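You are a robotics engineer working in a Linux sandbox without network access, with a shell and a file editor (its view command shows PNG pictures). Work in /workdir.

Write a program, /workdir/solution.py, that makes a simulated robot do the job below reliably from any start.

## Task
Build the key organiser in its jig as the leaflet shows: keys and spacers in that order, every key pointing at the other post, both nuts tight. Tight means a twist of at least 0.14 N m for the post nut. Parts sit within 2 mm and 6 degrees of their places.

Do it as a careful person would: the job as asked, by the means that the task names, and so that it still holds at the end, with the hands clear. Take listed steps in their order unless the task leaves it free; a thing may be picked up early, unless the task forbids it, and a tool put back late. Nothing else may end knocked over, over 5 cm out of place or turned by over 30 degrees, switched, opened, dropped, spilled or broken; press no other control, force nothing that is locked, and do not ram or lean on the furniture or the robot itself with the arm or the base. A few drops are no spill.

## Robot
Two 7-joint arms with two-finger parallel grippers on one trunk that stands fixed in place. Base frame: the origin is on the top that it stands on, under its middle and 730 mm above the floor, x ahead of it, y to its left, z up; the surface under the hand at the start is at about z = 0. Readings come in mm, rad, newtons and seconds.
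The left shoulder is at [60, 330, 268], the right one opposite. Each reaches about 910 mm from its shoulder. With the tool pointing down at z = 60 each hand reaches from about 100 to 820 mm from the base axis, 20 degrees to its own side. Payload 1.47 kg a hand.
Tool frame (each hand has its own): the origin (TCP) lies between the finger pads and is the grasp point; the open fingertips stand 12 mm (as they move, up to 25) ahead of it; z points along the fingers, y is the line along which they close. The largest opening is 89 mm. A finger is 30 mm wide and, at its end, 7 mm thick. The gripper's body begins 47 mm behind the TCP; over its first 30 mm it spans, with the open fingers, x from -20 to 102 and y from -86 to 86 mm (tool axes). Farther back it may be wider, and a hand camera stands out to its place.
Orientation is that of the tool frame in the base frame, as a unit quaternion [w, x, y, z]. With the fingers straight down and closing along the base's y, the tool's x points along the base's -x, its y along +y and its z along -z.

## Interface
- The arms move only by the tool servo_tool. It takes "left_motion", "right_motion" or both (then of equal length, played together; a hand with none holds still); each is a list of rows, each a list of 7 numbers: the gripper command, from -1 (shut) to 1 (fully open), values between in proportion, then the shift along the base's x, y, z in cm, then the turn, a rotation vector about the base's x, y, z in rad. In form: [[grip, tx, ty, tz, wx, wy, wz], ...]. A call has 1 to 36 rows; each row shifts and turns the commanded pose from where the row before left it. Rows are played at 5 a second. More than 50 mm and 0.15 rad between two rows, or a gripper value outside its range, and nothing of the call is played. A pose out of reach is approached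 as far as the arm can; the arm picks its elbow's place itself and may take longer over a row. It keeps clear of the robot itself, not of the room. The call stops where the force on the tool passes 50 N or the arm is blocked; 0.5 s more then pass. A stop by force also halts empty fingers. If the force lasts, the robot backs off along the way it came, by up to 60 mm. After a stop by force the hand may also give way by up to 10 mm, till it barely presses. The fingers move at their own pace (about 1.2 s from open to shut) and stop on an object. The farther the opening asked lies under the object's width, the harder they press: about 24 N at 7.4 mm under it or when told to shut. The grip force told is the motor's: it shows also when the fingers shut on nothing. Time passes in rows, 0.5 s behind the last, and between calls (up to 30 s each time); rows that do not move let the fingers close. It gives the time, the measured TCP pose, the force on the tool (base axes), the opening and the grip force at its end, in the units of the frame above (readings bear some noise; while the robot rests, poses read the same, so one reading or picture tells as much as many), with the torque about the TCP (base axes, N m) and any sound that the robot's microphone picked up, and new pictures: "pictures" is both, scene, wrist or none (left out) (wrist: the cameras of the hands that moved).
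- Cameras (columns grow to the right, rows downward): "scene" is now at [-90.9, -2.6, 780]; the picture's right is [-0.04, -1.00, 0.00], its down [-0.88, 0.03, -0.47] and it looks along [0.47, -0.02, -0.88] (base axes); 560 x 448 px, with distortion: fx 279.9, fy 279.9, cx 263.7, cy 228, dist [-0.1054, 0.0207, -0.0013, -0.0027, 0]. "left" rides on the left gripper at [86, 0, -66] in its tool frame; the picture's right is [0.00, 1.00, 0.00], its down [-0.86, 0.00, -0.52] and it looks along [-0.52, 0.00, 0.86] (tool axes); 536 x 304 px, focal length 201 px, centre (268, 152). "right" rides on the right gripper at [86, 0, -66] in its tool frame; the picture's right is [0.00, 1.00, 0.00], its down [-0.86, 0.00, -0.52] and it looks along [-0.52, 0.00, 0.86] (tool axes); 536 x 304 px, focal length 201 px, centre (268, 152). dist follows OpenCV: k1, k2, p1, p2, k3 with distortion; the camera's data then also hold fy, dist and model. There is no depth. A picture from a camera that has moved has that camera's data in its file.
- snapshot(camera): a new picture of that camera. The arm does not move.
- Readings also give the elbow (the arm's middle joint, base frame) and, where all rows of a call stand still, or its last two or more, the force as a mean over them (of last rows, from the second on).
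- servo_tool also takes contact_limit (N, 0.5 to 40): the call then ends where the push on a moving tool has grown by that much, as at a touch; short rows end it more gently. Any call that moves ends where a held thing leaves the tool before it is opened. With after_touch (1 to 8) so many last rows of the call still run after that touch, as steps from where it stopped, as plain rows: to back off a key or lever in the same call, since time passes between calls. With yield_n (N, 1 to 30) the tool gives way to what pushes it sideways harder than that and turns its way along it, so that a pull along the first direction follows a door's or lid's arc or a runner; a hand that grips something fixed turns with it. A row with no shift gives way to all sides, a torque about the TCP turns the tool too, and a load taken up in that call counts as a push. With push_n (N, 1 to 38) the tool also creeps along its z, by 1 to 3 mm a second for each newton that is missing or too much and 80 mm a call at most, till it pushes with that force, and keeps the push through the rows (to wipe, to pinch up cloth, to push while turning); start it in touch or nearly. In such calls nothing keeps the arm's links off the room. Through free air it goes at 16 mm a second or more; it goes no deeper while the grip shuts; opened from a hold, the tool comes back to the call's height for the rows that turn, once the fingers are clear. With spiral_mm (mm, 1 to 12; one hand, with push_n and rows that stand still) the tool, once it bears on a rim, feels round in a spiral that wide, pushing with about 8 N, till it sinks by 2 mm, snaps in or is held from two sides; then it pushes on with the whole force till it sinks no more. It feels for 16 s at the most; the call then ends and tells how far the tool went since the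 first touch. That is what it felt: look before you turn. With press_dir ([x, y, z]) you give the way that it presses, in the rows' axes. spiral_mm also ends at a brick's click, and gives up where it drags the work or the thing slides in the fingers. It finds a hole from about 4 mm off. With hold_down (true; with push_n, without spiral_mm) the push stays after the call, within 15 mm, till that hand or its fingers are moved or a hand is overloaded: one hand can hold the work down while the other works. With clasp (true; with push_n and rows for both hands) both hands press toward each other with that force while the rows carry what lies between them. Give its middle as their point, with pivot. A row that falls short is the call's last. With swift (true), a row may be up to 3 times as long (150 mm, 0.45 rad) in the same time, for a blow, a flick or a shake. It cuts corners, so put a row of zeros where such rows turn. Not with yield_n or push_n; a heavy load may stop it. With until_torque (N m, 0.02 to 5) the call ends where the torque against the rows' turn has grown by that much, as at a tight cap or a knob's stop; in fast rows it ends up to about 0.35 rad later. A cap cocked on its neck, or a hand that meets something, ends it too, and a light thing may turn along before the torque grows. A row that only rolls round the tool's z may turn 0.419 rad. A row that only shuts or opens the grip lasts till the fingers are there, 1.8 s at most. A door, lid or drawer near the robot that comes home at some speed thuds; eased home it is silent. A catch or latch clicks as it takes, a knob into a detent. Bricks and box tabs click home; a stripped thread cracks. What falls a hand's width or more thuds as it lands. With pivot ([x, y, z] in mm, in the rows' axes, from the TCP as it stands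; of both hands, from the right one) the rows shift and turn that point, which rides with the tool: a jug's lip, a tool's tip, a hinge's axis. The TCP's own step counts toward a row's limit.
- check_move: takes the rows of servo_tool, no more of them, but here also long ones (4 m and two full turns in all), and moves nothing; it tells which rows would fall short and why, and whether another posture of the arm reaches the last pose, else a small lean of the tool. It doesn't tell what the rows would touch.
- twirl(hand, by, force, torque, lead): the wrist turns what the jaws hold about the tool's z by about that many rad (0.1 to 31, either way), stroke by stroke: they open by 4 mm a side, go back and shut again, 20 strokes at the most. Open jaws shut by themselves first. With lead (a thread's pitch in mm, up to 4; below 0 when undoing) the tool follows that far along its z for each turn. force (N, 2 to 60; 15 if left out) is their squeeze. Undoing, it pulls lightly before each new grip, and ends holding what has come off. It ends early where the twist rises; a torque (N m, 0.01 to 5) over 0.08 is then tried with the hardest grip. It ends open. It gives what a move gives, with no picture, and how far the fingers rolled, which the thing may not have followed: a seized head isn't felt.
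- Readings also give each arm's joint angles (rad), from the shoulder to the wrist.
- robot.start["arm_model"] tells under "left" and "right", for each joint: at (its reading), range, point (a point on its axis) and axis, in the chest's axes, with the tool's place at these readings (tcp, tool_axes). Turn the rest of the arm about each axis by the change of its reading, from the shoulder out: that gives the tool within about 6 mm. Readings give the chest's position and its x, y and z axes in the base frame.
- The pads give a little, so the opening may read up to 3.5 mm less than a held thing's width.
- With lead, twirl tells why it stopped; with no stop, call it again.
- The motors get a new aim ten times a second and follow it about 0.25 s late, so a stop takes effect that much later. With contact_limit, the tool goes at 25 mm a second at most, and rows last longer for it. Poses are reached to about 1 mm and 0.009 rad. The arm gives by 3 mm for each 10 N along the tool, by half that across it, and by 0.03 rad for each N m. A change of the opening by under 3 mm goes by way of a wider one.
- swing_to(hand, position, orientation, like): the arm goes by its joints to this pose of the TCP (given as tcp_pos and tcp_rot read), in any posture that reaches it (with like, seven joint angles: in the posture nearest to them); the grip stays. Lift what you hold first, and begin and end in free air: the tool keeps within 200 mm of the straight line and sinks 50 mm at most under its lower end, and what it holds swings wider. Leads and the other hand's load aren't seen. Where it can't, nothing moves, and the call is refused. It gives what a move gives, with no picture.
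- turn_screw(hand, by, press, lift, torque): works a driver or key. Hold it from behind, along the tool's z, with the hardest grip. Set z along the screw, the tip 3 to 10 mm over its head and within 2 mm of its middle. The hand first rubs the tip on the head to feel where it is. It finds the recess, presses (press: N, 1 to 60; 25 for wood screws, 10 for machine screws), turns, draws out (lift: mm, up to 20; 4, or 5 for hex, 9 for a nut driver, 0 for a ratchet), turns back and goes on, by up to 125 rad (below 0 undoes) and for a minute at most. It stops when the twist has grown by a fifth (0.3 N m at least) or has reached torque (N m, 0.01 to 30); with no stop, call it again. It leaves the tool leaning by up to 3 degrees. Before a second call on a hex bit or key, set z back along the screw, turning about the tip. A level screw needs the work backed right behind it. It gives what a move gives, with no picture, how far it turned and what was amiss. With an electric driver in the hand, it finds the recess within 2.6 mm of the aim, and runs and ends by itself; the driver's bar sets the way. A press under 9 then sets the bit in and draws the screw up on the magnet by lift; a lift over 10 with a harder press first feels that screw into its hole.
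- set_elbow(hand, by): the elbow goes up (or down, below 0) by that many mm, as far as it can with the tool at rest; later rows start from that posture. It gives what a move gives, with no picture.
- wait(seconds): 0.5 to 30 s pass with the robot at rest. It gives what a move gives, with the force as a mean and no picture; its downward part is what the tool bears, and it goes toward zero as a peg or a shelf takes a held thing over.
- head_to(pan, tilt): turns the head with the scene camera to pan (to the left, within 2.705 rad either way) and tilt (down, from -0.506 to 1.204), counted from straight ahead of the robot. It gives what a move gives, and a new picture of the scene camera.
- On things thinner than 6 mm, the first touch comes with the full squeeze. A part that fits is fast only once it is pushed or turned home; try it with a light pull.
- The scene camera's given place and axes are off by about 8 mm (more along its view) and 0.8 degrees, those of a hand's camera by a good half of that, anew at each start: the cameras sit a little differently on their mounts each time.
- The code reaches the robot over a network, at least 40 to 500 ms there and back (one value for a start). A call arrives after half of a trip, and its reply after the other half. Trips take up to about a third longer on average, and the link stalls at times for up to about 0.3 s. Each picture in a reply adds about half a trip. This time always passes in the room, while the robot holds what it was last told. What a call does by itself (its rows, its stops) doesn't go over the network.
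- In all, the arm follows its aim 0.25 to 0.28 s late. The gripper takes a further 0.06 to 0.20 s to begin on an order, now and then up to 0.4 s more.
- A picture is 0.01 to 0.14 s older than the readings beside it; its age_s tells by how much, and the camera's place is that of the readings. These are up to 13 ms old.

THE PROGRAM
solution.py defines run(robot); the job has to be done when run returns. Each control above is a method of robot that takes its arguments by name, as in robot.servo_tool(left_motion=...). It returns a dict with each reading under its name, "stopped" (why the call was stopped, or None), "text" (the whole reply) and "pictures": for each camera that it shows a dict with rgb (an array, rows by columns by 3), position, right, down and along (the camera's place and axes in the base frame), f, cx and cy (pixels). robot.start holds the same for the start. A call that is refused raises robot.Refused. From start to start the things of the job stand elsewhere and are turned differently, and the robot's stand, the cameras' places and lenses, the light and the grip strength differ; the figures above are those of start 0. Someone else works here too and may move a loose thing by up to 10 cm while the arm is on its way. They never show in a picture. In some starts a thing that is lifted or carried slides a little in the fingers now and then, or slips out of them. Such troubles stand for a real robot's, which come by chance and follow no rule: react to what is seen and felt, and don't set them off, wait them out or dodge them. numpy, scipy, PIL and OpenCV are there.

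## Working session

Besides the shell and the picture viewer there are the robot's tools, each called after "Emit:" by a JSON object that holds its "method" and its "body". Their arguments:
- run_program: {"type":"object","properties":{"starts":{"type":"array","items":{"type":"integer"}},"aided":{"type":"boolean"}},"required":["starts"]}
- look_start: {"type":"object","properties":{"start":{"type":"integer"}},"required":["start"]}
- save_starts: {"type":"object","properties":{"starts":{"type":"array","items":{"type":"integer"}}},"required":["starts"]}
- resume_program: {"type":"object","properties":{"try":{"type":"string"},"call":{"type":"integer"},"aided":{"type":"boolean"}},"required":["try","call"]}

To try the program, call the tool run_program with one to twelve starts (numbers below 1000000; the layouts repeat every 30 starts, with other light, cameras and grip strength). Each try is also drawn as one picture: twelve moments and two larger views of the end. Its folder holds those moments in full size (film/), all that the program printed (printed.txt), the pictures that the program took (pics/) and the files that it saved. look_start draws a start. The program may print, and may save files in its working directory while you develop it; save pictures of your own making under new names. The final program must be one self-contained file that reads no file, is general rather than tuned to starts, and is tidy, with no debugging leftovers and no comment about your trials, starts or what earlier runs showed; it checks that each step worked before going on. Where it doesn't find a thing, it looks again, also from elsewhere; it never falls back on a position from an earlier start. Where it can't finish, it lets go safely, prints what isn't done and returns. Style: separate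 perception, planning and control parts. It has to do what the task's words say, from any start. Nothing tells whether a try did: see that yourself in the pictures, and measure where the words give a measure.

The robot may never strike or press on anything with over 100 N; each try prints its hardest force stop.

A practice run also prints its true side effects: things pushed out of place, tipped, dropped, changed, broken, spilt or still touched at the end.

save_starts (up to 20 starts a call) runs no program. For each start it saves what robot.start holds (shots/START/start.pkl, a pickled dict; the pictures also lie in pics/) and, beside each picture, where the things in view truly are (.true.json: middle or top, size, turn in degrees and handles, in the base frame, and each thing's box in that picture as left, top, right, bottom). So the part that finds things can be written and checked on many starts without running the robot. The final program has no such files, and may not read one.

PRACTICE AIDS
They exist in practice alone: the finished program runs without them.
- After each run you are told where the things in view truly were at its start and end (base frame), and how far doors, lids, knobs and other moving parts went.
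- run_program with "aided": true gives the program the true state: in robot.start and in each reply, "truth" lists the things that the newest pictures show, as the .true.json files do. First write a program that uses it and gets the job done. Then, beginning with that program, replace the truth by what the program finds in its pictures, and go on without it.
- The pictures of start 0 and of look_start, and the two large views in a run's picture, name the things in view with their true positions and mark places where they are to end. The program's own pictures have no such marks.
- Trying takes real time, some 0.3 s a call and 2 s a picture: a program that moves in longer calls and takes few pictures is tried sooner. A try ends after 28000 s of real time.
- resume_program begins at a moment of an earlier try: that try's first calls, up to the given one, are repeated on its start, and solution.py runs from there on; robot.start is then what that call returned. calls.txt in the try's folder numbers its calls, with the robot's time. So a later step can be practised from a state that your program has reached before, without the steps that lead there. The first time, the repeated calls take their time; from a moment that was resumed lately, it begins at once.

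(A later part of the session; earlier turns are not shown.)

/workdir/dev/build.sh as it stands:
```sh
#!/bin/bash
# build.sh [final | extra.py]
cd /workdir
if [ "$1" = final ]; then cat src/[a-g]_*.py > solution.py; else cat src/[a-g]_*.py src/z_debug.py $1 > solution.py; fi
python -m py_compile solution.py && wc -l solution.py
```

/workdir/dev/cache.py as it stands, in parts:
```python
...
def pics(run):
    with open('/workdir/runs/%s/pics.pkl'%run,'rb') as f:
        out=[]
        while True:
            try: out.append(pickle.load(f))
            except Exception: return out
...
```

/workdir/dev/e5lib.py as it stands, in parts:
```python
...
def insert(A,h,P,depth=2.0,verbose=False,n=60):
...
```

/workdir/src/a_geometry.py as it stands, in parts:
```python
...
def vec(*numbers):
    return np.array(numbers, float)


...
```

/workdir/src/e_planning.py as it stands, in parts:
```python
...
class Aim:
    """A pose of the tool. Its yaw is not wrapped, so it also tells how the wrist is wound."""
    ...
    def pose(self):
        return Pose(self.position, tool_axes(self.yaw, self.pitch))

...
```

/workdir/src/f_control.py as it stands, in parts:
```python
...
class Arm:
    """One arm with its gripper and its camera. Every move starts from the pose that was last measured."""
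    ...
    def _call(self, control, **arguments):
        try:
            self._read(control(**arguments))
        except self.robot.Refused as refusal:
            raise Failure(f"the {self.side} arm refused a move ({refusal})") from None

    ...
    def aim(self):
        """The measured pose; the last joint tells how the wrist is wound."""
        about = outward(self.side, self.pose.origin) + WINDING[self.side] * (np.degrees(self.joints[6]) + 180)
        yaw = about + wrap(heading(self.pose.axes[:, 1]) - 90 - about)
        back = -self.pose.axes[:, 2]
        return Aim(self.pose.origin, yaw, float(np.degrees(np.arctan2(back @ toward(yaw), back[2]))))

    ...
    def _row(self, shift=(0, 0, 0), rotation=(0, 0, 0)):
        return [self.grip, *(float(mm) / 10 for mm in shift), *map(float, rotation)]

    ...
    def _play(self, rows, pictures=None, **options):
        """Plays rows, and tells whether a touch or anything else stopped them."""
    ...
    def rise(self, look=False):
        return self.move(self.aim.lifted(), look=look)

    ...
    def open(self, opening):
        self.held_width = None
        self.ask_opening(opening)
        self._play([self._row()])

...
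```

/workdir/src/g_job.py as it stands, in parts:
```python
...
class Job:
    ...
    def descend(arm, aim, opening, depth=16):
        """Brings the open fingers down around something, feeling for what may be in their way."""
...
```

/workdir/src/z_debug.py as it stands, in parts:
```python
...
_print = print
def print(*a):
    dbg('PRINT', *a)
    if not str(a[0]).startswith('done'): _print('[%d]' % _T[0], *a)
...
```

Emit:
{"method": "run_program", "body": {"starts": [85,66,74,71,48,50,63,89], "aided": true}}

```text
start 85: the program ran to its end; ended at 874 s after 617 calls; force stops 0; side effects: none; picture: runs/014_start85/film.png
truly, at the start (base frame, mm): house key middle [410.0, 228.0, 25.0], turned -90.0 degrees; key spacer middle [410.0, -244.0, 25.0], turned -90.0 degrees; house key middle [290.0, 128.0, 25.0], turned -90.0 degrees; key spacer middle [410.0, -299.0, 25.0], turned -90.0 degrees; house key middle [410.0, 128.0, 25.0], turned -90.0 degrees; key spacer middle [410.0, -354.0, 25.0], turned -90.0 degrees; house key middle [290.0, 228.0, 25.0], turned -90.0 degrees; key spacer middle [350.0, -271.0, 25.0], turned -90.0 degrees; house key middle [350.0, 178.0, 25.0], turned -90.0 degrees; key spacer middle [350.0, -326.0, 25.0], turned -90.0 degrees; organiser cover middle [255.0, -54.0, 25.0], turned -90.0 degrees; post nut middle [236.0, -250.0, 20.0], turned -66.0 degrees; post nut middle [167.0, -292.0, 5.0], turned 67.0 degrees; organiser back middle [345.0, -71.0, 52.0], turned -90.0 degrees; key organiser work board middle [350.0, -54.0, 19.0], turned -90.0 degrees; key organiser leaflet middle [631.0, -80.0, 133.0], turned -92.0 degrees
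truly, at the end (base frame, mm): house key middle [345.0, -68.0, 53.0], turned 91.0 degrees; key spacer middle [346.0, -174.0, 17.0], turned -90.0 degrees; house key middle [345.0, -40.0, 57.0], turned -89.0 degrees; organiser cover middle [255.0, -54.0, 25.0], turned -90.0 degrees; post nut middle [236.0, -250.0, 20.0], turned -66.0 degrees; post nut middle [167.0, -292.0, 5.0], turned 67.0 degrees; label feeder middle [246.0, 761.0, 38.0], turned -90.0 degrees; key fob box middle [30.0, 724.0, 11.0], turned 1.0 degrees; organiser back middle [345.0, -71.0, 52.0], turned -90.0 degrees
[329] spacer on the post by the ring (layer 3): it slipped out of the right hand
[339] spacer on the post by the ring (layer 3): the right hand can't get at it
[346] spacer on the post by the ring (layer 3): the right hand can't get at it
[357] spacer on the post by the ring (layer 3): the left hand can't get at it
[368] spacer on the post by the ring (layer 3): the right hand can't get at it
[375] spacer on the post by the ring (layer 3): the right hand can't get at it
[480] spacer on the far post (layer 4): the right hand can't get at it
[487] spacer on the far post (layer 4): the right hand can't get at it
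[497] spacer on the far post (layer 4): the left hand can't get at it
[513] spacer on the far post (layer 4): the right hand can't get at it
[575] white key on the far post (layer 5): it slipped out of the left hand
[623] spacer on the post by the ring (layer 5): the right hand can't get at it
[629] spacer on the post by the ring (layer 5): the right hand can't get at it
[659] spacer on the post by the ring (layer 5): the left hand can't get at it
[670] spacer on the post by the ring (layer 5): the right hand can't get at it
[676] spacer on the post by the ring (layer 5): the right hand can't get at it
[738] spacer on the post by the ring (layer 5): the left hand can't get at it
[801] spacer on the post by the ring (layer 5): the right hand can't get at it
[869] spacer on the post by the ring (layer 5): the right hand can't get at it
[870] stopped: it did not work in several tries
[870] not done: put the spacer on the post by the ring (layer 5); line up the keys; put the cover on both posts (layer 6); put the nut on the post by the ring (layer 7); put the nut on the far post (layer 7); check that the first nut is still tight

start 66: the program ran to its end; ended at 831 s after 552 calls; force stops 0; side effects: none; picture: runs/014_start66/film.png
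truly, at the start (base frame, mm): house key middle [410.0, 178.0, 25.0], turned -90.0 degrees; key spacer middle [410.0, -294.0, 25.0], turned -90.0 degrees; house key middle [290.0, 78.0, 25.0], turned -90.0 degrees; key spacer middle [410.0, -349.0, 25.0], turned -90.0 degrees; house key middle [410.0, 78.0, 25.0], turned -90.0 degrees; key spacer middle [410.0, -404.0, 25.0], turned -90.0 degrees; house key middle [290.0, 178.0, 25.0], turned -90.0 degrees; key spacer middle [350.0, -321.0, 25.0], turned -90.0 degrees; house key middle [350.0, 128.0, 25.0], turned -90.0 degrees; key spacer middle [350.0, -376.0, 25.0], turned -90.0 degrees; organiser cover middle [255.0, -104.0, 25.0], turned -90.0 degrees; post nut middle [190.0, -302.0, 5.0], turned -41.0 degrees; key organiser leaflet middle [628.0, -83.0, 133.0], turned -90.0 degrees; organiser back middle [345.0, -121.0, 52.0], turned -90.0 degrees; key organiser work board middle [350.0, -104.0, 19.0], turned -90.0 degrees
truly, at the end (base frame, mm): house key middle [346.0, -89.0, 41.0], turned -89.0 degrees; key spacer middle [396.0, -255.0, 17.0], turned -90.0 degrees; house key middle [346.0, -118.0, 45.0], turned 90.0 degrees; house key middle [345.0, -90.0, 49.0], turned -90.0 degrees; house key middle [316.0, 87.0, 21.0], turned -38.0 degrees; key spacer middle [346.0, -136.0, 49.0], turned -90.0 degrees; house key middle [350.0, 128.0, 25.0], turned -90.0 degrees; key spacer middle [350.0, -376.0, 25.0], turned -90.0 degrees; organiser cover middle [255.0, -104.0, 25.0], turned -90.0 degrees; post nut middle [190.0, -302.0, 5.0], turned -41.0 degrees; post nut middle [242.0, -356.0, 20.0], turned 58.0 degrees; label feeder middle [246.0, 711.0, 38.0], turned -90.0 degrees; organiser back middle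 [345.0, -121.0, 52.0], turned -90.0 degrees; key organiser work board middle [350.0, -104.0, 19.0], turned -90.0 degrees
[246] spacer on the far post (layer 2): it slipped out of the right hand
[396] green key on the post by the ring (layer 4): it slipped out of the left hand
[445] green key on the post by the ring (layer 4): the left hand can't get at it
[453] green key on the post by the ring (layer 4): the left hand can't get at it
[519] green key on the post by the ring (layer 4): the right hand can't get at it
[582] green key on the post by the ring (layer 4): the left hand can't get at it
[640] green key on the post by the ring (layer 4): the left hand can't get at it
[699] green key on the post by the ring (layer 4): the right hand can't get at it
[764] green key on the post by the ring (layer 4): the left hand can't get at it
[825] green key on the post by the ring (layer 4): the left hand can't get at it
[826] stopped: it did not work in several tries
[826] not done: put the green key on the post by the ring (layer 4); put the spacer on the far post (layer 4); put the white key on the far post (layer 5); put the spacer on the post by the ring (layer 5); line up the keys; put the cover on both posts (layer 6); put the nut on the post by the ring (layer 7); put the nut on the far post (layer 7); check that the first nut is still tight

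start 74: the program ran to its end; ended at 1467 s after 1022 calls; force stops 0; side effects: none; picture: runs/014_start74/film.png
truly, at the start (base frame, mm): house key middle [360.0, 278.0, 25.0], turned -90.0 degrees; key spacer middle [360.0, -194.0, 25.0], turned -90.0 degrees; house key middle [240.0, 178.0, 25.0], turned -90.0 degrees; key spacer middle [360.0, -249.0, 25.0], turned -90.0 degrees; house key middle [360.0, 178.0, 25.0], turned -90.0 degrees; key spacer middle [360.0, -304.0, 25.0], turned -90.0 degrees; house key middle [240.0, 278.0, 25.0], turned -90.0 degrees; key spacer middle [300.0, -221.0, 25.0], turned -90.0 degrees; house key middle [300.0, 228.0, 25.0], turned -90.0 degrees; key spacer middle [300.0, -276.0, 25.0], turned -90.0 degrees; organiser cover middle [205.0, -4.0, 25.0], turned -90.0 degrees; post nut middle [114.0, -168.0, 10.0], turned 89.0 degrees; post nut middle [248.0, -293.0, 20.0], turned 178.0 degrees; key organiser leaflet middle [569.0, 72.0, 133.0], turned -91.0 degrees; organiser back middle [295.0, -21.0, 52.0], turned -90.0 degrees; key organiser work board middle [300.0, -4.0, 19.0], turned -90.0 degrees
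truly, at the end (base frame, mm): organiser cover middle [295.0, -4.0, 61.0], turned -91.0 degrees; post nut middle [295.0, 28.0, 68.0], turned -35.0 degrees; post nut middle [295.0, -36.0, 68.0], turned 133.0 degrees; label feeder middle [196.0, 811.0, 38.0], turned -90.0 degrees
[133] red key on the far post (layer 1): it slipped out of the left hand
[423] spacer on the post by the ring (layer 3): it slipped out of the right hand
[724] nut on the post by the ring (layer 7): it slipped out of the right hand
[981] nut on the far post (layer 7): the fingers did not get it
[1027] nut on the far post (layer 7): the fingers did not get it
[1077] nut on the far post (layer 7): the fingers did not get it
[1182] nut on the far post (layer 7): it slipped out of the right hand

start 71: the program ran to its end; ended at 872 s after 480 calls; force stops 0; side effects: none; picture: runs/014_start71/film.png
truly, at the start (base frame, mm): house key middle [410.0, 178.0, 25.0], turned -90.0 degrees; key spacer middle [410.0, -294.0, 25.0], turned -90.0 degrees; house key middle [290.0, 78.0, 25.0], turned -90.0 degrees; key spacer middle [410.0, -349.0, 25.0], turned -90.0 degrees; house key middle [410.0, 78.0, 25.0], turned -90.0 degrees; key spacer middle [410.0, -404.0, 25.0], turned -90.0 degrees; house key middle [290.0, 178.0, 25.0], turned -90.0 degrees; key spacer middle [350.0, -321.0, 25.0], turned -90.0 degrees; house key middle [350.0, 128.0, 25.0], turned -90.0 degrees; key spacer middle [350.0, -376.0, 25.0], turned -90.0 degrees; organiser cover middle [255.0, -104.0, 25.0], turned -90.0 degrees; post nut middle [301.0, -268.0, 20.0], turned 151.0 degrees; post nut middle [201.0, -339.0, 20.0], turned 166.0 degrees; organiser back middle [345.0, -121.0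, 52.0], turned -90.0 degrees; key organiser work board middle [350.0, -104.0, 19.0], turned -90.0 degrees; key organiser leaflet middle [620.0, -117.0, 133.0], turned -88.0 degrees
truly, at the end (base frame, mm): house key middle [345.0, -89.0, 41.0], turned -90.0 degrees; key spacer middle [410.0, -294.0, 25.0], turned -90.0 degrees; house key middle [312.0, -64.0, 24.0], turned 99.0 degrees; key spacer middle [410.0, -349.0, 25.0], turned -90.0 degrees; house key middle [410.0, 78.0, 25.0], turned -90.0 degrees; key spacer middle [410.0, -404.0, 25.0], turned -90.0 degrees; house key middle [290.0, 178.0, 25.0], turned -90.0 degrees; key spacer middle [350.0, -321.0, 25.0], turned -90.0 degrees; house key middle [350.0, 128.0, 25.0], turned -90.0 degrees; key spacer middle [345.0, -135.0, 41.0], turned -90.0 degrees; organiser cover middle [255.0, -104.0, 25.0], turned -90.0 degrees; post nut middle [301.0, -268.0, 20.0], turned 151.0 degrees; post nut middle [201.0, -339.0, 20.0], turned 166.0 degrees; label feeder middle [246.0, 711.0, 38.0], turned -90.0 degrees; organiser back middle [345.0, -121.0, 52.0], turned -90.0 degrees; key fob box middle [30.0, 674.0, 11.0], turned 1.0 degrees
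[234] blue key on the post by the ring (layer 2): it slipped out of the left hand
[373] blue key on the post by the ring (layer 2): no such part was found
[450] blue key on the post by the ring (layer 2): no such part was found
[504] blue key on the post by the ring (layer 2): no such part was found
[571] blue key on the post by the ring (layer 2): no such part was found
[652] blue key on the post by the ring (layer 2): no such part was found
[701] blue key on the post by the ring (layer 2): no such part was found
[762] blue key on the post by the ring (layer 2): the left hand can't get at it
[861] blue key on the post by the ring (layer 2): no such part was found
[863] stopped: it did not work in several tries
[863] not done: put the blue key on the post by the ring (layer 2); put the spacer on the far post (layer 2); put the yellow key on the far post (layer 3); put the spacer on the post by the ring (layer 3); put the green key on the post by the ring (layer 4); put the spacer on the far post (layer 4); put the white key on the far post (layer 5); put the spacer on the post by the ring (layer 5); line up the keys; put the cover on both posts (layer 6); put the nut on the post by the ring (layer 7); put the nut on the far post (layer 7); check that the first nut is still tight

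start 48: the program ran to its end; ended at 811 s after 584 calls; force stops 0; side effects: none; picture: runs/014_start48/film.png
truly, at the start (base frame, mm): house key middle [360.0, 228.0, 25.0], turned -90.0 degrees; key spacer middle [360.0, -244.0, 25.0], turned -90.0 degrees; house key middle [240.0, 128.0, 25.0], turned -90.0 degrees; key spacer middle [360.0, -299.0, 25.0], turned -90.0 degrees; house key middle [360.0, 128.0, 25.0], turned -90.0 degrees; key spacer middle [360.0, -354.0, 25.0], turned -90.0 degrees; house key middle [240.0, 228.0, 25.0], turned -90.0 degrees; key spacer middle [300.0, -271.0, 25.0], turned -90.0 degrees; house key middle [300.0, 178.0, 25.0], turned -90.0 degrees; key spacer middle [300.0, -326.0, 25.0], turned -90.0 degrees; organiser cover middle [205.0, -54.0, 25.0], turned -90.0 degrees; post nut middle [283.0, -169.0, 20.0], turned -8.0 degrees; post nut middle [257.0, -305.0, 20.0], turned 137.0 degrees; key organiser leaflet middle [576.0, 17.0, 133.0], turned -91.0 degrees; organiser back middle [295.0, -71.0, 52.0], turned -90.0 degrees; key organiser work board middle [300.0, -54.0, 19.0], turned -90.0 degrees
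truly, at the end (base frame, mm): house key middle [295.0, -68.0, 45.0], turned 91.0 degrees; key spacer middle [337.0, -86.0, 17.0], turned -83.0 degrees; house key middle [295.0, -68.0, 53.0], turned 91.0 degrees; house key middle [295.0, -39.0, 57.0], turned -89.0 degrees; organiser cover middle [205.0, -54.0, 25.0], turned -90.0 degrees; post nut middle [283.0, -169.0, 20.0], turned -8.0 degrees; post nut middle [257.0, -305.0, 20.0], turned 137.0 degrees; label feeder middle [196.0, 761.0, 38.0], turned -90.0 degrees; organiser back middle [295.0, -71.0, 52.0], turned -90.0 degrees
[209] blue key on the post by the ring (layer 2): it slipped out of the left hand
[257] the key has slid in the fingers
[507] spacer on the far post (layer 4): it slipped out of the right hand
[517] spacer on the far post (layer 4): the right hand can't get at it
[599] spacer on the post by the ring (layer 5): the right hand can't get at it
[608] spacer on the post by the ring (layer 5): the right hand can't get at it
[619] spacer on the post by the ring (layer 5): the left hand can't get at it
[640] spacer on the post by the ring (layer 5): the right hand can't get at it
[653] spacer on the post by the ring (layer 5): the right hand can't get at it
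[671] spacer on the post by the ring (layer 5): the left hand can't get at it
[733] spacer on the post by the ring (layer 5): the right hand can't get at it
[803] spacer on the post by the ring (layer 5): the right hand can't get at it
[804] stopped: it did not work in several tries
[804] not done: put the spacer on the post by the ring (layer 5); line up the keys; put the cover on both posts (layer 6); put the nut on the post by the ring (layer 7); put the nut on the far post (layer 7); check that the first nut is still tight

start 50: the program ran to its end; ended at 1252 s after 767 calls; force stops 0; side effects: none; picture: runs/014_start50/film.png
truly, at the start (base frame, mm): house key middle [410.0, 228.0, 25.0], turned -90.0 degrees; key spacer middle [410.0, -244.0, 25.0], turned -90.0 degrees; house key middle [290.0, 128.0, 25.0], turned -90.0 degrees; key spacer middle [410.0, -299.0, 25.0], turned -90.0 degrees; house key middle [410.0, 128.0, 25.0], turned -90.0 degrees; key spacer middle [410.0, -354.0, 25.0], turned -90.0 degrees; house key middle [290.0, 228.0, 25.0], turned -90.0 degrees; key spacer middle [350.0, -271.0, 25.0], turned -90.0 degrees; house key middle [350.0, 178.0, 25.0], turned -90.0 degrees; key spacer middle [350.0, -326.0, 25.0], turned -90.0 degrees; organiser cover middle [255.0, -54.0, 25.0], turned -90.0 degrees; post nut middle [332.0, -221.0, 20.0], turned -106.0 degrees; post nut middle [262.0, -312.0, 20.0], turned -79.0 degrees; key organiser leaflet middle [625.0, -100.0, 133.0], turned -90.0 degrees; organiser back middle [345.0, -71.0, 52.0], turned -90.0 degrees; key organiser work board middle [350.0, -54.0, 19.0], turned -90.0 degrees
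truly, at the end (base frame, mm): house key middle [345.0, -39.0, 41.0], turned -91.0 degrees; key spacer middle [344.0, -86.0, 41.0], turned -91.0 degrees; house key middle [344.0, -67.0, 45.0], turned 90.0 degrees; key spacer middle [345.0, -21.0, 45.0], turned -92.0 degrees; house key middle [345.0, -39.0, 49.0], turned -90.0 degrees; key spacer middle [344.0, -86.0, 49.0], turned -91.0 degrees; house key middle [344.0, -67.0, 53.0], turned 89.0 degrees; key spacer middle [344.0, -85.0, 57.0], turned -120.0 degrees; house key middle [345.0, -39.0, 57.0], turned -91.0 degrees; key spacer middle [345.0, -22.0, 53.0], turned -90.0 degrees; organiser cover middle [287.0, -58.0, 17.0], turned -105.0 degrees; post nut middle [332.0, -221.0, 20.0], turned -106.0 degrees; post nut middle [262.0, -312.0, 20.0], turned -79.0 degrees; label feeder middle [246.0, 761.0, 38.0], turned -90.0 degrees; key fob box middle [30.0, 724.0, 11.0], turned 1.0 degrees; organiser back middle [345.0, -71.0, 52.0], turned -90.0 degrees
[409] spacer on the post by the ring (layer 3): it slipped out of the right hand
[606] white key on the far post (layer 5): it slipped out of the left hand
[764] cover on both posts (layer 6): it slipped out of the left hand
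[776] cover on both posts (layer 6): the left hand can't get at it
[788] cover on both posts (layer 6): the left hand can't get at it
[820] cover on both posts (layer 6): the right hand can't get at it
[903] cover on both posts (layer 6): the left hand can't get at it
[996] cover on both posts (layer 6): the left hand can't get at it
[1076] cover on both posts (layer 6): the right hand can't get at it
[1154] cover on both posts (layer 6): the left hand can't get at it
[1245] cover on both posts (layer 6): the left hand can't get at it
[1246] stopped: it did not work in several tries
[1246] not done: put the cover on both posts (layer 6); put the nut on the post by the ring (layer 7); put the nut on the far post (layer 7); check that the first nut is still tight

start 63: the program ran to its end; ended at 845 s after 569 calls; force stops 0; side effects: none; picture: runs/014_start63/film.png
truly, at the start (base frame, mm): house key middle [360.0, 228.0, 25.0], turned -90.0 degrees; key spacer middle [360.0, -244.0, 25.0], turned -90.0 degrees; house key middle [240.0, 128.0, 25.0], turned -90.0 degrees; key spacer middle [360.0, -299.0, 25.0], turned -90.0 degrees; house key middle [360.0, 128.0, 25.0], turned -90.0 degrees; key spacer middle [360.0, -354.0, 25.0], turned -90.0 degrees; house key middle [240.0, 228.0, 25.0], turned -90.0 degrees; key spacer middle [300.0, -271.0, 25.0], turned -90.0 degrees; house key middle [300.0, 178.0, 25.0], turned -90.0 degrees; key spacer middle [300.0, -326.0, 25.0], turned -90.0 degrees; organiser cover middle [205.0, -54.0, 25.0], turned -90.0 degrees; post nut middle [167.0, -258.0, 20.0], turned 41.0 degrees; post nut middle [186.0, -296.0, 20.0], turned -82.0 degrees; key organiser leaflet middle [573.0, -28.0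, 133.0], turned -93.0 degrees; organiser back middle [295.0, -71.0, 52.0], turned -90.0 degrees; key organiser work board middle [300.0, -54.0, 19.0], turned -90.0 degrees
truly, at the end (base frame, mm): key spacer middle [295.0, -86.0, 49.0], turned -90.0 degrees; house key middle [296.0, -68.0, 45.0], turned 91.0 degrees; key spacer middle [296.0, -86.0, 41.0], turned -89.0 degrees; house key middle [295.0, -39.0, 49.0], turned -88.0 degrees; key spacer middle [360.0, -354.0, 25.0], turned -90.0 degrees; house key middle [276.0, 132.0, 17.0], turned -29.0 degrees; house key middle [300.0, 178.0, 25.0], turned -90.0 degrees; key spacer middle [300.0, -326.0, 25.0], turned -90.0 degrees; organiser cover middle [205.0, -54.0, 25.0], turned -90.0 degrees; post nut middle [167.0, -258.0, 20.0], turned 41.0 degrees; post nut middle [186.0, -296.0, 20.0], turned -82.0 degrees; label feeder middle [196.0, 761.0, 38.0], turned -90.0 degrees; organiser back middle [295.0, -71.0, 52.0], turned -89.0 degrees
[388] green key on the post by the ring (layer 4): it slipped out of the left hand
[421] green key on the post by the ring (layer 4): the left hand can't get at it
[454] green key on the post by the ring (layer 4): the left hand can't get at it
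[514] green key on the post by the ring (layer 4): the right hand can't get at it
[574] green key on the post by the ring (layer 4): the left hand can't get at it
[638] green key on the post by the ring (layer 4): the left hand can't get at it
[696] green key on the post by the ring (layer 4): the right hand can't get at it
[766] green key on the post by the ring (layer 4): the left hand can't get at it
[838] green key on the post by the ring (layer 4): the left hand can't get at it
[839] stopped: it did not work in several tries
[839] not done: put the green key on the post by the ring (layer 4); put the spacer on the far post (layer 4); put the white key on the far post (layer 5); put the spacer on the post by the ring (layer 5); line up the keys; put the cover on both posts (layer 6); put the nut on the post by the ring (layer 7); put the nut on the far post (layer 7); check that the first nut is still tight

start 89: the program ran to its end; ended at 1126 s after 774 calls; force stops 0; side effects: none; picture: runs/014_start89/film.png
truly, at the start (base frame, mm): house key middle [360.0, 228.0, 25.0], turned -90.0 degrees; key spacer middle [360.0, -244.0, 25.0], turned -90.0 degrees; house key middle [240.0, 128.0, 25.0], turned -90.0 degrees; key spacer middle [360.0, -299.0, 25.0], turned -90.0 degrees; house key middle [360.0, 128.0, 25.0], turned -90.0 degrees; key spacer middle [360.0, -354.0, 25.0], turned -90.0 degrees; house key middle [240.0, 228.0, 25.0], turned -90.0 degrees; key spacer middle [300.0, -271.0, 25.0], turned -90.0 degrees; house key middle [300.0, 178.0, 25.0], turned -90.0 degrees; key spacer middle [300.0, -326.0, 25.0], turned -90.0 degrees; organiser cover middle [205.0, -54.0, 25.0], turned -90.0 degrees; post nut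 middle [281.0, -207.0, 20.0], turned -108.0 degrees; post nut middle [179.0, -344.0, 20.0], turned 99.0 degrees; key organiser leaflet middle [582.0, -21.0, 133.0], turned -91.0 degrees; organiser back middle [295.0, -71.0, 52.0], turned -90.0 degrees; key organiser work board middle [300.0, -54.0, 19.0], turned -90.0 degrees
truly, at the end (base frame, mm): house key middle [296.0, -39.0, 41.0], turned -88.0 degrees; key spacer middle [295.0, -86.0, 41.0], turned -58.0 degrees; house key middle [295.0, -67.0, 45.0], turned 90.0 degrees; key spacer middle [295.0, -85.0, 49.0], turned -92.0 degrees; house key middle [296.0, -39.0, 49.0], turned -89.0 degrees; key spacer middle [295.0, -22.0, 45.0], turned -88.0 degrees; house key middle [296.0, -67.0, 53.0], turned 88.0 degrees; key spacer middle [295.0, -22.0, 53.0], turned -89.0 degrees; house key middle [296.0, -39.0, 57.0], turned -89.0 degrees; key spacer middle [295.0, -86.0, 57.0], turned -93.0 degrees; organiser cover middle [242.0, -52.0, 17.0], turned -89.0 degrees; post nut middle [281.0, -207.0, 20.0], turned -108.0 degrees; post nut middle [179.0, -344.0, 20.0], turned 99.0 degrees; label feeder middle [196.0, 761.0, 38.0], turned -90.0 degrees; organiser back middle [295.0, -70.0, 52.0], turned -90.0 degrees
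[175] spacer on the post by the ring (layer 1): it slipped out of the right hand
[377] yellow key on the far post (layer 3): it slipped out of the left hand
[686] cover on both posts (layer 6): it slipped out of the left hand
[697] cover on both posts (layer 6): the left hand can't get at it
[707] cover on both posts (layer 6): the left hand can't get at it
[721] cover on both posts (layer 6): the right hand can't get at it
[794] cover on both posts (layer 6): the left hand can't get at it
[888] cover on both posts (layer 6): the left hand can't get at it
[957] cover on both posts (layer 6): the right hand can't get at it
[1027] cover on both posts (layer 6): the left hand can't get at it
[1120] cover on both posts (layer 6): the left hand can't get at it
[1121] stopped: it did not work in several tries
[1121] not done: put the cover on both posts (layer 6); put the nut on the post by the ring (layer 7); put the nut on the far post (layer 7); check that the first nut is still tight
```

```bash
cd /workdir; for s in 85 66 71 48 50 63 89 74; do echo == $s; cut -c1-250 runs/014_start$s/log.txt | grep -v "find_parts\|\] open" | grep -A3 "INJECT" | grep -v "^--\|slipped"; done
```

```text
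== 85
[ 326.9] INJECT drop spacer 0.51 [ 346.9 -175.2  113.7]
[ 339.7] measure_flat #45 spacer [ 346.57 -174.93   16.13] 0.0 up 1.0 score 0.51 [('key spacer', [346.0, -174.0, 17.0], -90.0, 0)] (0s)
[ 339.7] PRINT spacer on the post by the ring (layer 3): the right hand can't get at it
[ 572.9] INJECT drop key 0.63 [346.5  53.5 114.2]
[ 586.4] measure_flat #80 white key [346.95  58.57  17.97] -85.56 up 1.0 score 0.73 [('house key', [349.0, 44.0, 17.0], -85.0, 0)] (0s)
[ 593.0] shut_on True 24.7 [347.1  58.6  41.3] 94 0 [-0.1  0.  -0.2] (1s)
== 66
[ 243.5] INJECT drop spacer 0.18 [ 396.7 -255.2  115.6]
[ 257.0] measure_flat #36 spacer [ 410.02 -403.47   25.36] 0.0 up 1.0 score 0.38 [('key spacer', [410.0, -404.0, 25.0], -90.0, 0)] (0s)
[ 265.1] shut_on True 22.7 [ 410.3 -403.7   47.5] -90 0 [-0.3 -0.9  0. ] (2s)
[ 391.1] INJECT drop key 0.31 [308.1  91.  114.3]
[ 445.3] measure_flat #56 green key [304.78  95.57  22.51] -39.84 up 1.0 score 0.54 [('house key', [316.0, 87.0, 21.0], -38.0, 12)] (0s)
[ 445.3] PRINT green key on the post by the ring (layer 4): the left hand can't get at it
== 71
[ 230.9] INJECT drop key 0.76 [332.2 -79.3 114.1]
[ 317.5] measure_flat #42 blue key [314.61 -83.01  10.21] 101.67 up -1.0 score 0.08 [] (0s)
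[ 373.7] PRINT blue key on the post by the ring (layer 2): no such part was found
== 48
[ 205.6] INJECT drop key 0.79 [284.1 -38.1 113.5]
[ 229.0] measure_flat #31 blue key [282.65 -39.73  36.94] 63.08 up 1.0 score 0.1 [('house key', [296.0, -40.0, 41.0], -89.0, 0)] (0s)
[ 238.7] measure_flat #33 blue key [283.42 -40.1   48.75] 48.33 up 1.0 score 0.37 [('house key', [296.0, -40.0, 41.0], -89.0, 0)] (0s)
[ 503.1] INJECT drop spacer 0.77 [312.1 -85.8 114.8]
[ 517.7] measure_flat #62 spacer [337.71 -85.71  16.57] 0.0 up 1.0 score 0.41 [('key spacer', [337.0, -86.0, 17.0], -83.0, 180)] (0s)
[ 517.7] PRINT spacer on the far post (layer 4): the right hand can't get at it
== 50
[ 406.3] INJECT drop spacer 0.15 [ 349.9 -242.9  116.2]
[ 421.8] measure_flat #45 spacer [ 410.48 -353.24   26.17] 0.0 up 1.0 score 0.36 [('key spacer', [410.0, -354.0, 25.0], -90.0, 0)] (0s)
[ 437.0] shut_on True 22.8 [ 410.2 -353.2   48.8] -90 0 [-0.2  0.   0.4] (2s)
[ 603.5] INJECT drop key 0.26 [348.8 132.5 113.9]
[ 634.0] measure_flat #64 white key [348.86 136.85  17.42] -85.23 up 1.0 score 0.74 [('house key', [351.0, 123.0, 17.0], -84.0, 0)] (0s)
[ 642.5] shut_on True 24.5 [348.9 137.3  40.9] 95 0 [0.3 0.5 0.7] (1s)
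[ 761.3] INJECT drop cover 0.73 [322.9 -54.8 113. ]
[ 776.4] measure_flat #76 cover [286.33 -58.44  17.13] 75.25 up 1.0 score 0.74 [('organiser co', [287.0, -58.0, 17.0], -105.0, 180)] (0s)
[ 776.4] PRINT cover on both posts (layer 6): the left hand can't get at it
== 63
[ 382.6] INJECT drop key 0.33 [258.1 136.1 116. ]
[ 421.0] measure_flat #52 green key [263.22 138.21  15.75] -29.64 up 1.0 score 0.56 [('house key', [276.0, 132.0, 17.0], -29.0, 0)] (0s)
[ 421.0] PRINT green key on the post by the ring (layer 4): the left hand can't get at it
== 89
[ 172.2] INJECT drop spacer 0.17 [ 349.6 -263.   113.2]
[ 186.4] measure_flat #27 spacer [ 359.93 -242.89   26.29] 0.0 up 1.0 score 0.38 [('key spacer', [360.0, -244.0, 25.0], -90.0, 0)] (0s)
[ 199.9] shut_on True 23.2 [ 360.2 -242.1   48.9] -120 0 [ 0.5 -0.3 -1.3] (2s)
[ 374.7] INJECT drop key 0.61 [319.6  40.5 112.9]
[ 388.8] measure_flat #43 yellow key [320.42  66.48  17.43] -94.35 up 1.0 score 0.77 [] (0s)
[ 396.6] shut_on True 25.0 [320.2  66.3  41.2] 86 0 [-0.7 -0.1  0.4] (1s)
[ 683.5] INJECT drop cover 0.38 [240.4 -51.8 112.9]
[ 697.3] measure_flat #73 cover [242.12 -52.06  18.11] 90.52 up 1.0 score 0.75 [('organiser co', [242.0, -52.0, 17.0], -89.0, 0)] (0s)
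[ 697.3] PRINT cover on both posts (layer 6): the left hand can't get at it
== 74
[ 129.9] INJECT drop key 0.59 [323.4 137.1 116. ]
[ 154.6] measure_flat #23 red key [324.42 140.83  16.6 ] -87.56 up 1.0 score 0.75 [('house key', [325.0, 126.0, 17.0], -87.0, 0)] (0s)
[ 161.4] shut_on True 24.9 [324.6 141.2  41. ] 93 0 [-0.1  0.2 -0.1] (1s)
[ 419.3] INJECT drop spacer 0.38 [ 334.1 -169.2  115.5]
[ 434.1] measure_flat #49 spacer [ 359.87 -303.51   25.83] 0.0 up 1.0 score 0.36 [('key spacer', [360.0, -304.0, 25.0], -90.0, 0)] (0s)
[ 440.9] shut_on True 22.6 [ 359.8 -303.2   48.5] -90 0 [0.3 0.3 0.4] (2s)
[ 721.3] INJECT drop nut 0.55 [ 275.5 -149.8  115.5]
[ 741.8] measure_nut #80+4 [ 274.73 -149.58   20.  ] [0. 0. 1.] score 0.54 False -0.24 None [('post nut', [274.0, -150.0, 20.0], 175.0, 0)] (0s)
[ 752.2] shut_on True 20.1 [ 274.9 -149.5   42.3] -90 0 [-0.2 -0.1  0.2] (2s)
```

```bash
cd /workdir; cut -c1-330 runs/014_start74/log.txt | grep -v "find_parts\|\] open" | awk '/put the cover/{f=1} f' | sed 's/\[(.house key.*//' 
```

```text
[ 698.0] PRINT done: put the cover on both posts (layer 6)
[ 708.5] measure_nut #75+3 [ 248.24 -292.94   20.  ] [0. 0. 1.] score 0.55 False -0.42 None [('post nut', [248.0, -293.0, 20.0], 178.0, 0)] (0s)
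[ 717.8] shut_on True 19.9 [ 248.3 -293.4   42.3] -90 0 [-0.5 -0.5  0.4] (1s)
[ 721.3] INJECT drop nut 0.55 [ 275.5 -149.8  115.5]
[ 724.2] PRINT nut on the post by the ring (layer 7): it slipped out of the right hand
[ 741.8] measure_nut #80+4 [ 274.73 -149.58   20.  ] [0. 0. 1.] score 0.54 False -0.24 None [('post nut', [274.0, -150.0, 20.0], 175.0, 0)] (0s)
[ 752.2] shut_on True 20.1 [ 274.9 -149.5   42.3] -90 0 [-0.2 -0.1  0.2] (2s)
[ 756.0] measure_held #84 nut expected [-0.08 -0.   22.3 ] 89.84 seen [ 0.35  0.   22.3 ] 89.84 score 0.27 w 20.1 tool [295.1 -36.1 110. ] [('post nut', [0.1, -0.0, 22.0], 175.0, 0)] (0s)
[ 762.1] touch_down -0.5 [ 0.2 -0.2  0.6] (5s)
[ 776.6] find_post True [ 0.49 -0.08 -1.8 ] [-0.8  0.5 -0.6] (11s)
[ 837.9] _twirl 31 [ 0.2 -0.2 -0.1] [-0.03, 0.02, -0.02] [294.8 -35.8  92.8] -280 19.02 7 30.1 (61s)
[ 897.6] _twirl 28.98 [ 0.2 -0.6  0. ] [-0.02, 0.0, 0.01] [295.  -36.1  91. ] -291 15.88 6 30.1 (60s)
[ 924.6]   STOP right the twist at the wrist rose to the torque asked for [294.7 -35.7  90.8] [-0.3  0.4 -1.3]
[ 924.6] _twirl 13.09 [-0.3  0.4 -1.3] [-0.01, -0.03, 0.04] [294.7 -35.7  90.8] -294 3.35 3 30.4 (27s)
[ 927.2] measure_on_post #85 nut height 1.0 score 0.49 white 
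[ 927.2] PRINT done: put the nut on the post by the ring (layer 7)
[ 943.9] measure_nut #86+3 [ 112.85 -168.27    5.  ] [0. 0. 1.] score 0.29 False -0.32 None [('post nut', [114.0, -168.0, 10.0], 89.0, 90)] (0s)
[ 980.2] shut_on False 9.9 [ 110.1 -163.9   28.8] -60 -12 [-1.   0.7  0.8] (2s)
[ 981.9] PRINT nut on the far post (layer 7): the fingers did not get it
[ 992.3] measure_nut #89+3 [ 112.81 -168.14    5.  ] [0. 0. 1.] score 0.3 False -0.2 None [('post nut', [112.0, -167.0, 10.0], 120.0, 90)] (0s)
[1026.1] shut_on False 9.4 [ 113.1 -158.9   26.3] -90 0 [-0.2  0.5  0.5] (1s)
[1027.4] PRINT nut on the far post (layer 7): the fingers did not get it
[1029.9]   STOP right stopped in row 4 (right hand): the arm was blocked (arm near the robot's body); the commanded pose is now the measured one [ 158.  -245.7  155. ] [-0.3  0.6 -0.7]
[1046.4] measure_nut #92+3 [ 112.78 -166.62    5.  ] [0. 0. 1.] score 0.31 False -0.19 None [('post nut', [113.0, -166.0, 10.0], 90.0, 90)] (0s)
[1076.6] shut_on False 9.6 [ 117.3 -158.8   25.7] 60 0 [ 0.9 -0.3  0.4] (2s)
[1077.9] PRINT nut on the far post (layer 7): the fingers did not get it
[1152.5] measure_nut #111+3 [ 113.22 -164.85    9.75] [-0.87  0.49  0.  ] score 0.31 True None None [('post nut', [114.0, -165.0, 10.0], 60.0, 90)] (0s)
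[1177.4] shut_on True 20.2 [ 120.1 -168.7   29.2] -209 -20 [-1.   0.   0.7] (1s)
[1182.2]   STOP right stopped in row 10 (right hand): the held thing left the tool; the commanded pose is now the measured one [ 138.8 -147.2  113.5] [ 0.1 -0.5 -0.1]
[1182.2] PRINT nut on the far post (layer 7): it slipped out of the right hand
[1196.1] measure_nut #115+3 [ 206.41 -154.7    20.  ] [0. 0. 1.] score 0.55 False -0.41 None [('post nut', [206.0, -155.0, 20.0], 26.0, 0)] (0s)
[1206.6] shut_on True 19.5 [ 206.4 -155.    42. ] -90 0 [ 0.7  0.3 -0.2] (2s)
[1210.8] measure_held #118 nut expected [ 0.33 -0.   22.  ] 90.08 seen [ 0.23  0.05 22.  ] 90.08 score 0.39 w 19.5 tool [294.1  27.6 112.5] [('post nut', [0.5, 0.0, 21.5], 26.0, 0)] (0s)
[1215.9] touch_down -0.7 [ 1.4  0.4 -0.2] (4s)
[1228.5] find_post True [-0.18 -0.25 -1.3 ] [0.1 1.3 0.3] (10s)
[1290.0] _twirl 31 [-0.5 -0.1 -0.9] [-0.02, 0.02, 0.0] [294.9  28.1  92.6] -271 18.85 7 30.6 (62s)
[1359.8] _twirl 29.15 [-0.4 -0.1  0.4] [0.01, -0.01, -0.01] [294.7  28.3  90.7] -261 18.68 7 29.2 (70s)
[1381.1]   STOP right the twist at the wrist rose to the torque asked for [294.7  28.5  90.6] [-0.2 -0.4 -0.9]
[1381.1] _twirl 10.47 [-0.2 -0.4 -0.9] [0.01, 0.03, 0.03] [294.7  28.5  90.6] -107 0.3 2 29.2 (21s)
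[1383.7] measure_on_post #119 nut height -0.5 score 0.52 black 
[1383.7] PRINT done: put the nut on the far post (layer 7)
[1401.8]   STOP right the twist at the wrist rose to the torque asked for [294.6 -36.2  89.1] [0.6 0.8 0.5]
[1401.8] _twirl 8 [0.6 0.8 0.5] [0.02, 0.01, 0.0] [294.6 -36.2  89.1] -119 0.19 2 30.4 (13s)
[1404.5] measure_on_post #120 nut height -0.5 score 0.47 black 
[1404.5] PRINT done: check that the first nut is still tight
[1437.0] TORQUE [(np.float64(-90.0), 0.03), (np.float64(-91.1), 0.08), (np.float64(-92.1), 0.15), (np.float64(-93.6), 0.07), (np.float64(-94.5), 0.12), (np.float64(-95.8), 0.06), (np.float64(-96.9), 0.04), (np.float64(-98.0), 0.03), (np.float64(-99.3), 0.03), (np.float64(-100.4), 0.08), (np.float64(-101.4), 0.04), (np.float64(-1
[1456.3] OVER 0.3 time: 1456.3
left_tcp_pos: [270.6, 448.5, 248.8]
left_tcp_rot: [0.002, -0.707, 0.707, -0.002]
left_force: [0.1, 0.3, -0.8]
left_mean force: [0.23, 0.16, 0.09]
left_ft_torque: [0.0, 0.0, 0.01]
left_grip_width: 88.5
left_finger_force: 0.2
left_joint angles: [0.178, -0.997, -0.497, 2.639, -0.414, 1.445 4.0
[1467.1] END real 2434.5
```

```bash
cd /workdir; tail -28 runs/014_start74/log.txt | cut -c1-900 | sed 's/np.float64//g'; tail -30 runs/014_start74/calls.txt | tr '\n' ';'; cat runs/014_start74/printed.txt | tail -20
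```

```text
[1210.8] measure_held #118 nut expected [ 0.33 -0.   22.  ] 90.08 seen [ 0.23  0.05 22.  ] 90.08 score 0.39 w 19.5 tool [294.1  27.6 112.5] [('post nut', [0.5, 0.0, 21.5], 26.0, 0)] (0s)
[1215.9] touch_down -0.7 [ 1.4  0.4 -0.2] (4s)
[1228.5] find_post True [-0.18 -0.25 -1.3 ] [0.1 1.3 0.3] (10s)
[1290.0] _twirl 31 [-0.5 -0.1 -0.9] [-0.02, 0.02, 0.0] [294.9  28.1  92.6] -271 18.85 7 30.6 (62s)
[1359.8] _twirl 29.15 [-0.4 -0.1  0.4] [0.01, -0.01, -0.01] [294.7  28.3  90.7] -261 18.68 7 29.2 (70s)
[1381.1]   STOP right the twist at the wrist rose to the torque asked for [294.7  28.5  90.6] [-0.2 -0.4 -0.9]
[1381.1] _twirl 10.47 [-0.2 -0.4 -0.9] [0.01, 0.03, 0.03] [294.7  28.5  90.6] -107 0.3 2 29.2 (21s)
[1382.5] open 31.5 31.2 [294.7  28.5  90.5] [-0.1 -0.4 -0.5] (1s)
[1383.7] measure_on_post #119 nut height -0.5 score 0.52 black [('house key', [296.0, 11.0, 41.0], -89.0, 0), ('key space', [296.0, -35.0, 41.0], -89.0, 0), ('house key', [295.0, -18.0, 45.0], 90.0, 0), ('key space', [295.0, -36.0, 57.0], -89.0, 0), ('house key', [296.0, 10.0, 49.0], -88.0, 0), ('key space', [295.0, -36.0, 49.0], -90.0, 0), ('house key', [295.0, -18.0, 53.0], 90.0, 0), ('key space', [295.0, 28.0, 45.0], -91.0, 0), ('house key', [296.0, 10.0, 57.0], -88.0, 0), ('key space', [295.0, 28.0, 53.0], -88.0, 0), ('post nut', [295.0, 28.0, 68.0], 2.0, 0), ('post nut', [295.0, -36.0, 68.0], 139.0, 0)] (0s)
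[1383.7] PRINT done: put the nut on the far post (layer 7)
[1401.8]   STOP right the twist at the wrist rose to the torque asked for [294.6 -36.2  89.1] [0.6 0.8 0.5]
[1401.8] _twirl 8 [0.6 0.8 0.5] [0.02, 0.01, 0.0] [294.6 -36.2  89.1] -119 0.19 2 30.4 (13s)
[1403.3] open 31.5 31.2 [294.6 -36.2  89.1] [0.5 0.  0. ] (2s)
[1404.5] measure_on_post #120 nut height -0.5 score 0.47 black [('house key', [295.0, 11.0, 41.0], -89.0, 0), ('key space', [296.0, -35.0, 41.0], -89.0, 0), ('house key', [295.0, -18.0, 45.0], 90.0, 0), ('key space', [295.0, -36.0, 57.0], -89.0, 0), ('house key', [296.0, 10.0, 49.0], -89.0, 0), ('key space', [295.0, -36.0, 49.0], -91.0, 0), ('house key', [295.0, -18.0, 53.0], 90.0, 0), ('key space', [295.0, 28.0, 45.0], -91.0, 0), ('house key', [296.0, 10.0, 57.0], -89.0, 0), ('key space', [295.0, 28.0, 53.0], -88.0, 0), ('post nut', [295.0, 28.0, 68.0], 1.0, 0), ('post nut', [295.0, -36.0, 68.0], 134.0, 0)] (0s)
[1404.5] PRINT done: check that the first nut is still tight
[1413.3] open 0 19.8 [295.4  28.5  89.6] [ 0.7  0.7 -0.3] (2s)
[1437.0] TORQUE [((-90.0), 0.03), ((-91.1), 0.08), ((-92.1), 0.15), ((-93.6), 0.07), ((-94.5), 0.12), ((-95.8), 0.06), ((-96.9), 0.04), ((-98.0), 0.03), ((-99.3), 0.03), ((-100.4), 0.08), ((-101.4), 0.04), ((-102.6), -0.03), ((-104.0), -0.06), ((-105.0), 0.02), ((-106.1), 0.02), ((-107.2), 0.07)]
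[1456.3] OVER 0.3 time: 1456.3
left_tcp_pos: [270.6, 448.5, 248.8]
left_tcp_rot: [0.002, -0.707, 0.707, -0.002]
left_force: [0.1, 0.3, -0.8]
left_mean force: [0.23, 0.16, 0.09]
left_ft_torque: [0.0, 0.0, 0.01]
left_grip_width: 88.5
left_finger_force: 0.2
left_joint angles: [0.178, -0.997, -0.497, 2.639, -0.414, 1.445 4.0
[1457.7] open 32 32.0 [294.9  28.   88.2] [ 0.1 -0.1  0.2] (1s)
[1467.1] END real 2434.5
993 1407.2 s servo_tool;994 1408.1 s servo_tool;995 1409.8 s servo_tool;996 1411.0 s servo_tool;997 1411.8 s servo_tool;998 1413.3 s servo_tool;999 1414.8 s servo_tool;1000 1416.2 s servo_tool;1001 1417.7 s servo_tool;1002 1419.2 s servo_tool;1003 1420.6 s servo_tool;1004 1422.1 s servo_tool;1005 1423.6 s servo_tool;1006 1425.1 s servo_tool;1007 1426.6 s servo_tool;1008 1428.0 s servo_tool;1009 1429.5 s servo_tool;1010 1431.0 s servo_tool;1011 1432.5 s servo_tool;1012 1434.0 s servo_tool;1013 1435.5 s servo_tool;1014 1437.0 s servo_tool;1015 1456.3 s twirl;1016 1457.7 s servo_tool;1017 1458.5 s servo_tool;1018 1459.4 s servo_tool;1019 1460.3 s servo_tool;1020 1463.5 s servo_tool;1021 1464.4 s servo_tool;1022 1467.1 s swing_to;[133] red key on the far post (layer 1): it slipped out of the left hand
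[423] spacer on the post by the ring (layer 3): it slipped out of the right hand
[724] nut on the post by the ring (layer 7): it slipped out of the right hand
[981] nut on the far post (layer 7): the fingers did not get it
[1027] nut on the far post (layer 7): the fingers did not get it
[1077] nut on the far post (layer 7): the fingers did not get it
[1182] nut on the far post (layer 7): it slipped out of the right hand
```

View /workdir/runs/014_start74/film.png

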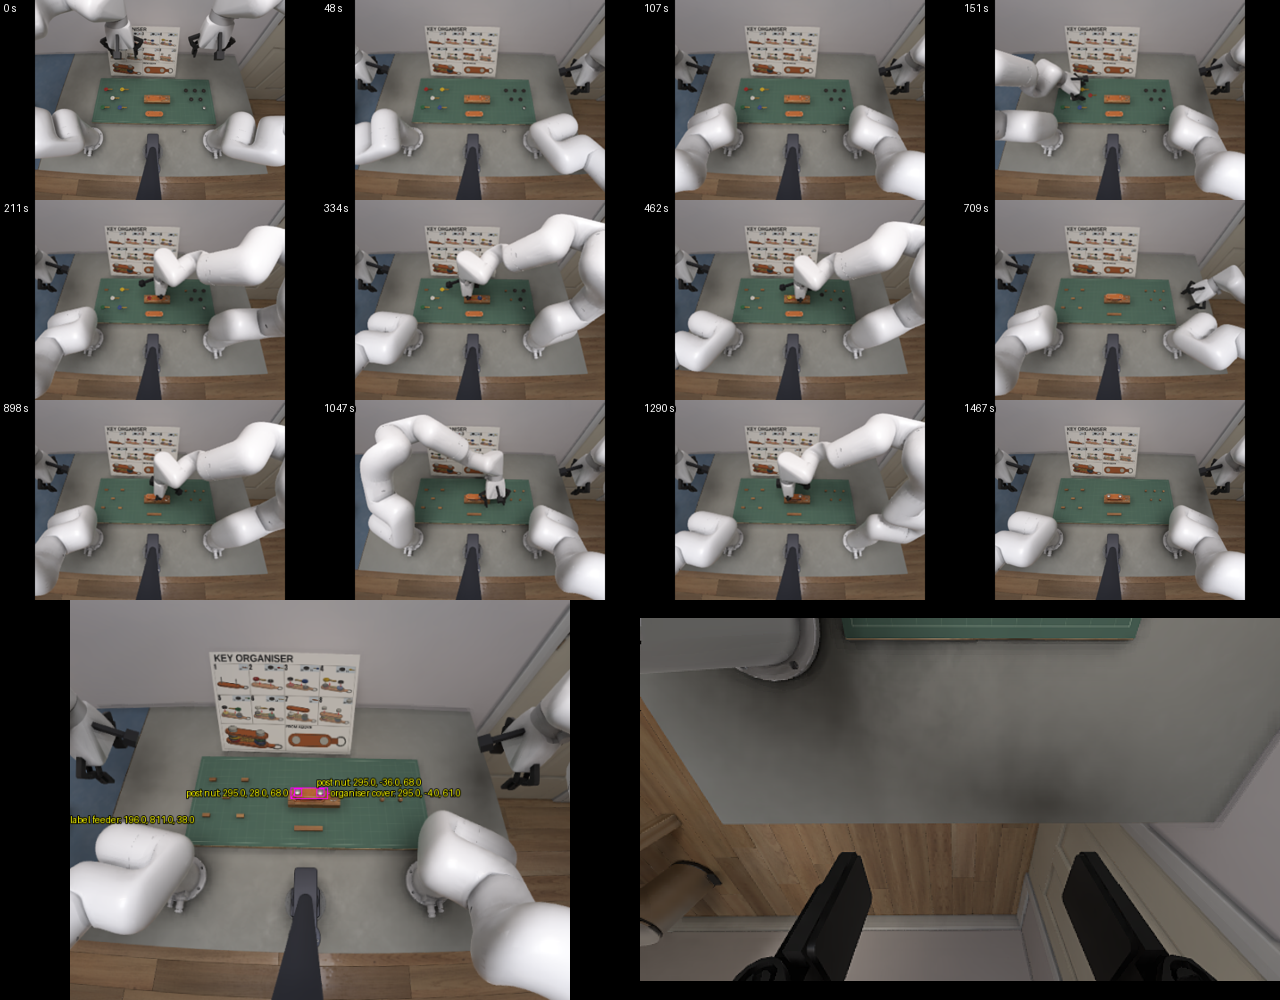

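```bash
cd /workdir; python - <<'E'
import sys; sys.path.insert(0,'dev')
from cache import *
P=pics('014_start74'); p=P[-1]
for t in p['truth']:
    if 'nut' in t['name'] or 'back' in t['name'] or 'cover' in t['name']: print(t)
print(p['mount'],p['lift'],p['jig'])
E
grep -n "140[0-9]\.\|138[0-9]\." runs/014_start74/calls.txt
```

```text
{'name': 'organiser cover', 'centre': [295.0, -4.0, 61.0], 'size': [100.0, 32.0, 4.0], 'yaw': -90.0, 'tilt': 0, 'foot_top_z': [59.0, 63.0]}
{'name': 'post nut', 'centre': [295.0, 28.0, 68.0], 'size': [20.0, 19.0, 10.0], 'yaw': 1.0, 'tilt': 0, 'foot_top_z': [63.0, 73.0]}
{'name': 'post nut', 'centre': [295.0, -36.0, 68.0], 'size': [20.0, 19.0, 10.0], 'yaw': 134.0, 'tilt': 0, 'foot_top_z': [63.0, 73.0]}
{'name': 'organiser back', 'centre': [295.0, -21.0, 51.0], 'size': [134.0, 32.0, 35.0], 'yaw': -90.0, 'tilt': 0, 'foot_top_z': [34.0, 69.0]}
(array([-4.29, -0.89,  5.09]), array([[ 1.  , -0.  ,  0.01],
       [ 0.  ,  1.  ,  0.01],
       [-0.01, -0.01,  1.  ]])) -0.5730926634012565 (array([295.08,  -3.57,  69.2 ]), array([[ 0., -1.,  0.],
       [ 1.,  0.,  0.],
       [ 0.,  0.,  1.]]))
982:982 1381.1 s twirl
983:983 1382.5 s servo_tool
984:984 1383.7 s servo_tool
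985:985 1385.3 s servo_tool
986:986 1387.0 s servo_tool
987:987 1387.9 s servo_tool
988:988 1388.8 s servo_tool
989:989 1401.8 s twirl
990:990 1403.3 s servo_tool
991:991 1404.5 s servo_tool
992:992 1406.3 s servo_tool
993:993 1407.2 s servo_tool
994:994 1408.1 s servo_tool
995:995 1409.8 s servo_tool
```

```bash
cd /workdir; cat > dev/x_torque.py <<'E'

def run(robot):
    arm = Arm(robot, 'right')
    def yaws():
        r = robot.snapshot(camera='right')
        return [(t['yaw'], t['centre'][2]) for t in r.get('truth') or [] if t['name'] == 'post nut']
    def short(): return (arm.reply['stopped'] or '')[:60], arm.reply.get('fingers rolled'), arm.reply.get('strokes'), [l for l in arm.reply['text'].split('\n') if 'sound' in l or 'crack' in l]
    def go(y):
        arm.open(32); arm.rise()
        Job.descend(arm, Aim(vec(295, y, 68 - 2.5 + 25.2), -90.0), 32)
    go(28); arm.open(0); _print('second nut', yaws(), arm.reply['right_finger_force'])
    for t in (0.08, 0.11, 0.14, 0.17, 0.2, 0.24):
        y0 = arm.aim.yaw
        arm._play([arm._row(rotation=(0, 0, -0.015))] * 12, until_torque=t)
        _print('tighten', t, 'rolled %.1f' % (arm.aim.yaw - y0), short()[0], arm.reply['right_ft_torque'], yaws())
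        arm.open(28); arm.open(0)
    go(-36); _print('first nut', yaws())
    for t in (0.14, 0.17, 0.2, 0.23, 0.26, 0.3, 0.35, 0.4, 0.5):
        arm._call(robot.twirl, hand='right', by=3, lead=0.7, torque=t, force=30)
        _print('twirl', t, short(), arm.pose.origin, yaws())
        if t == 0.2: _print(arm.reply['text'][-500:])
        go(-36)
    arm.open(32); arm.rise()
E
dev/build.sh dev/x_torque.py
```

```text
1752 solution.py
```

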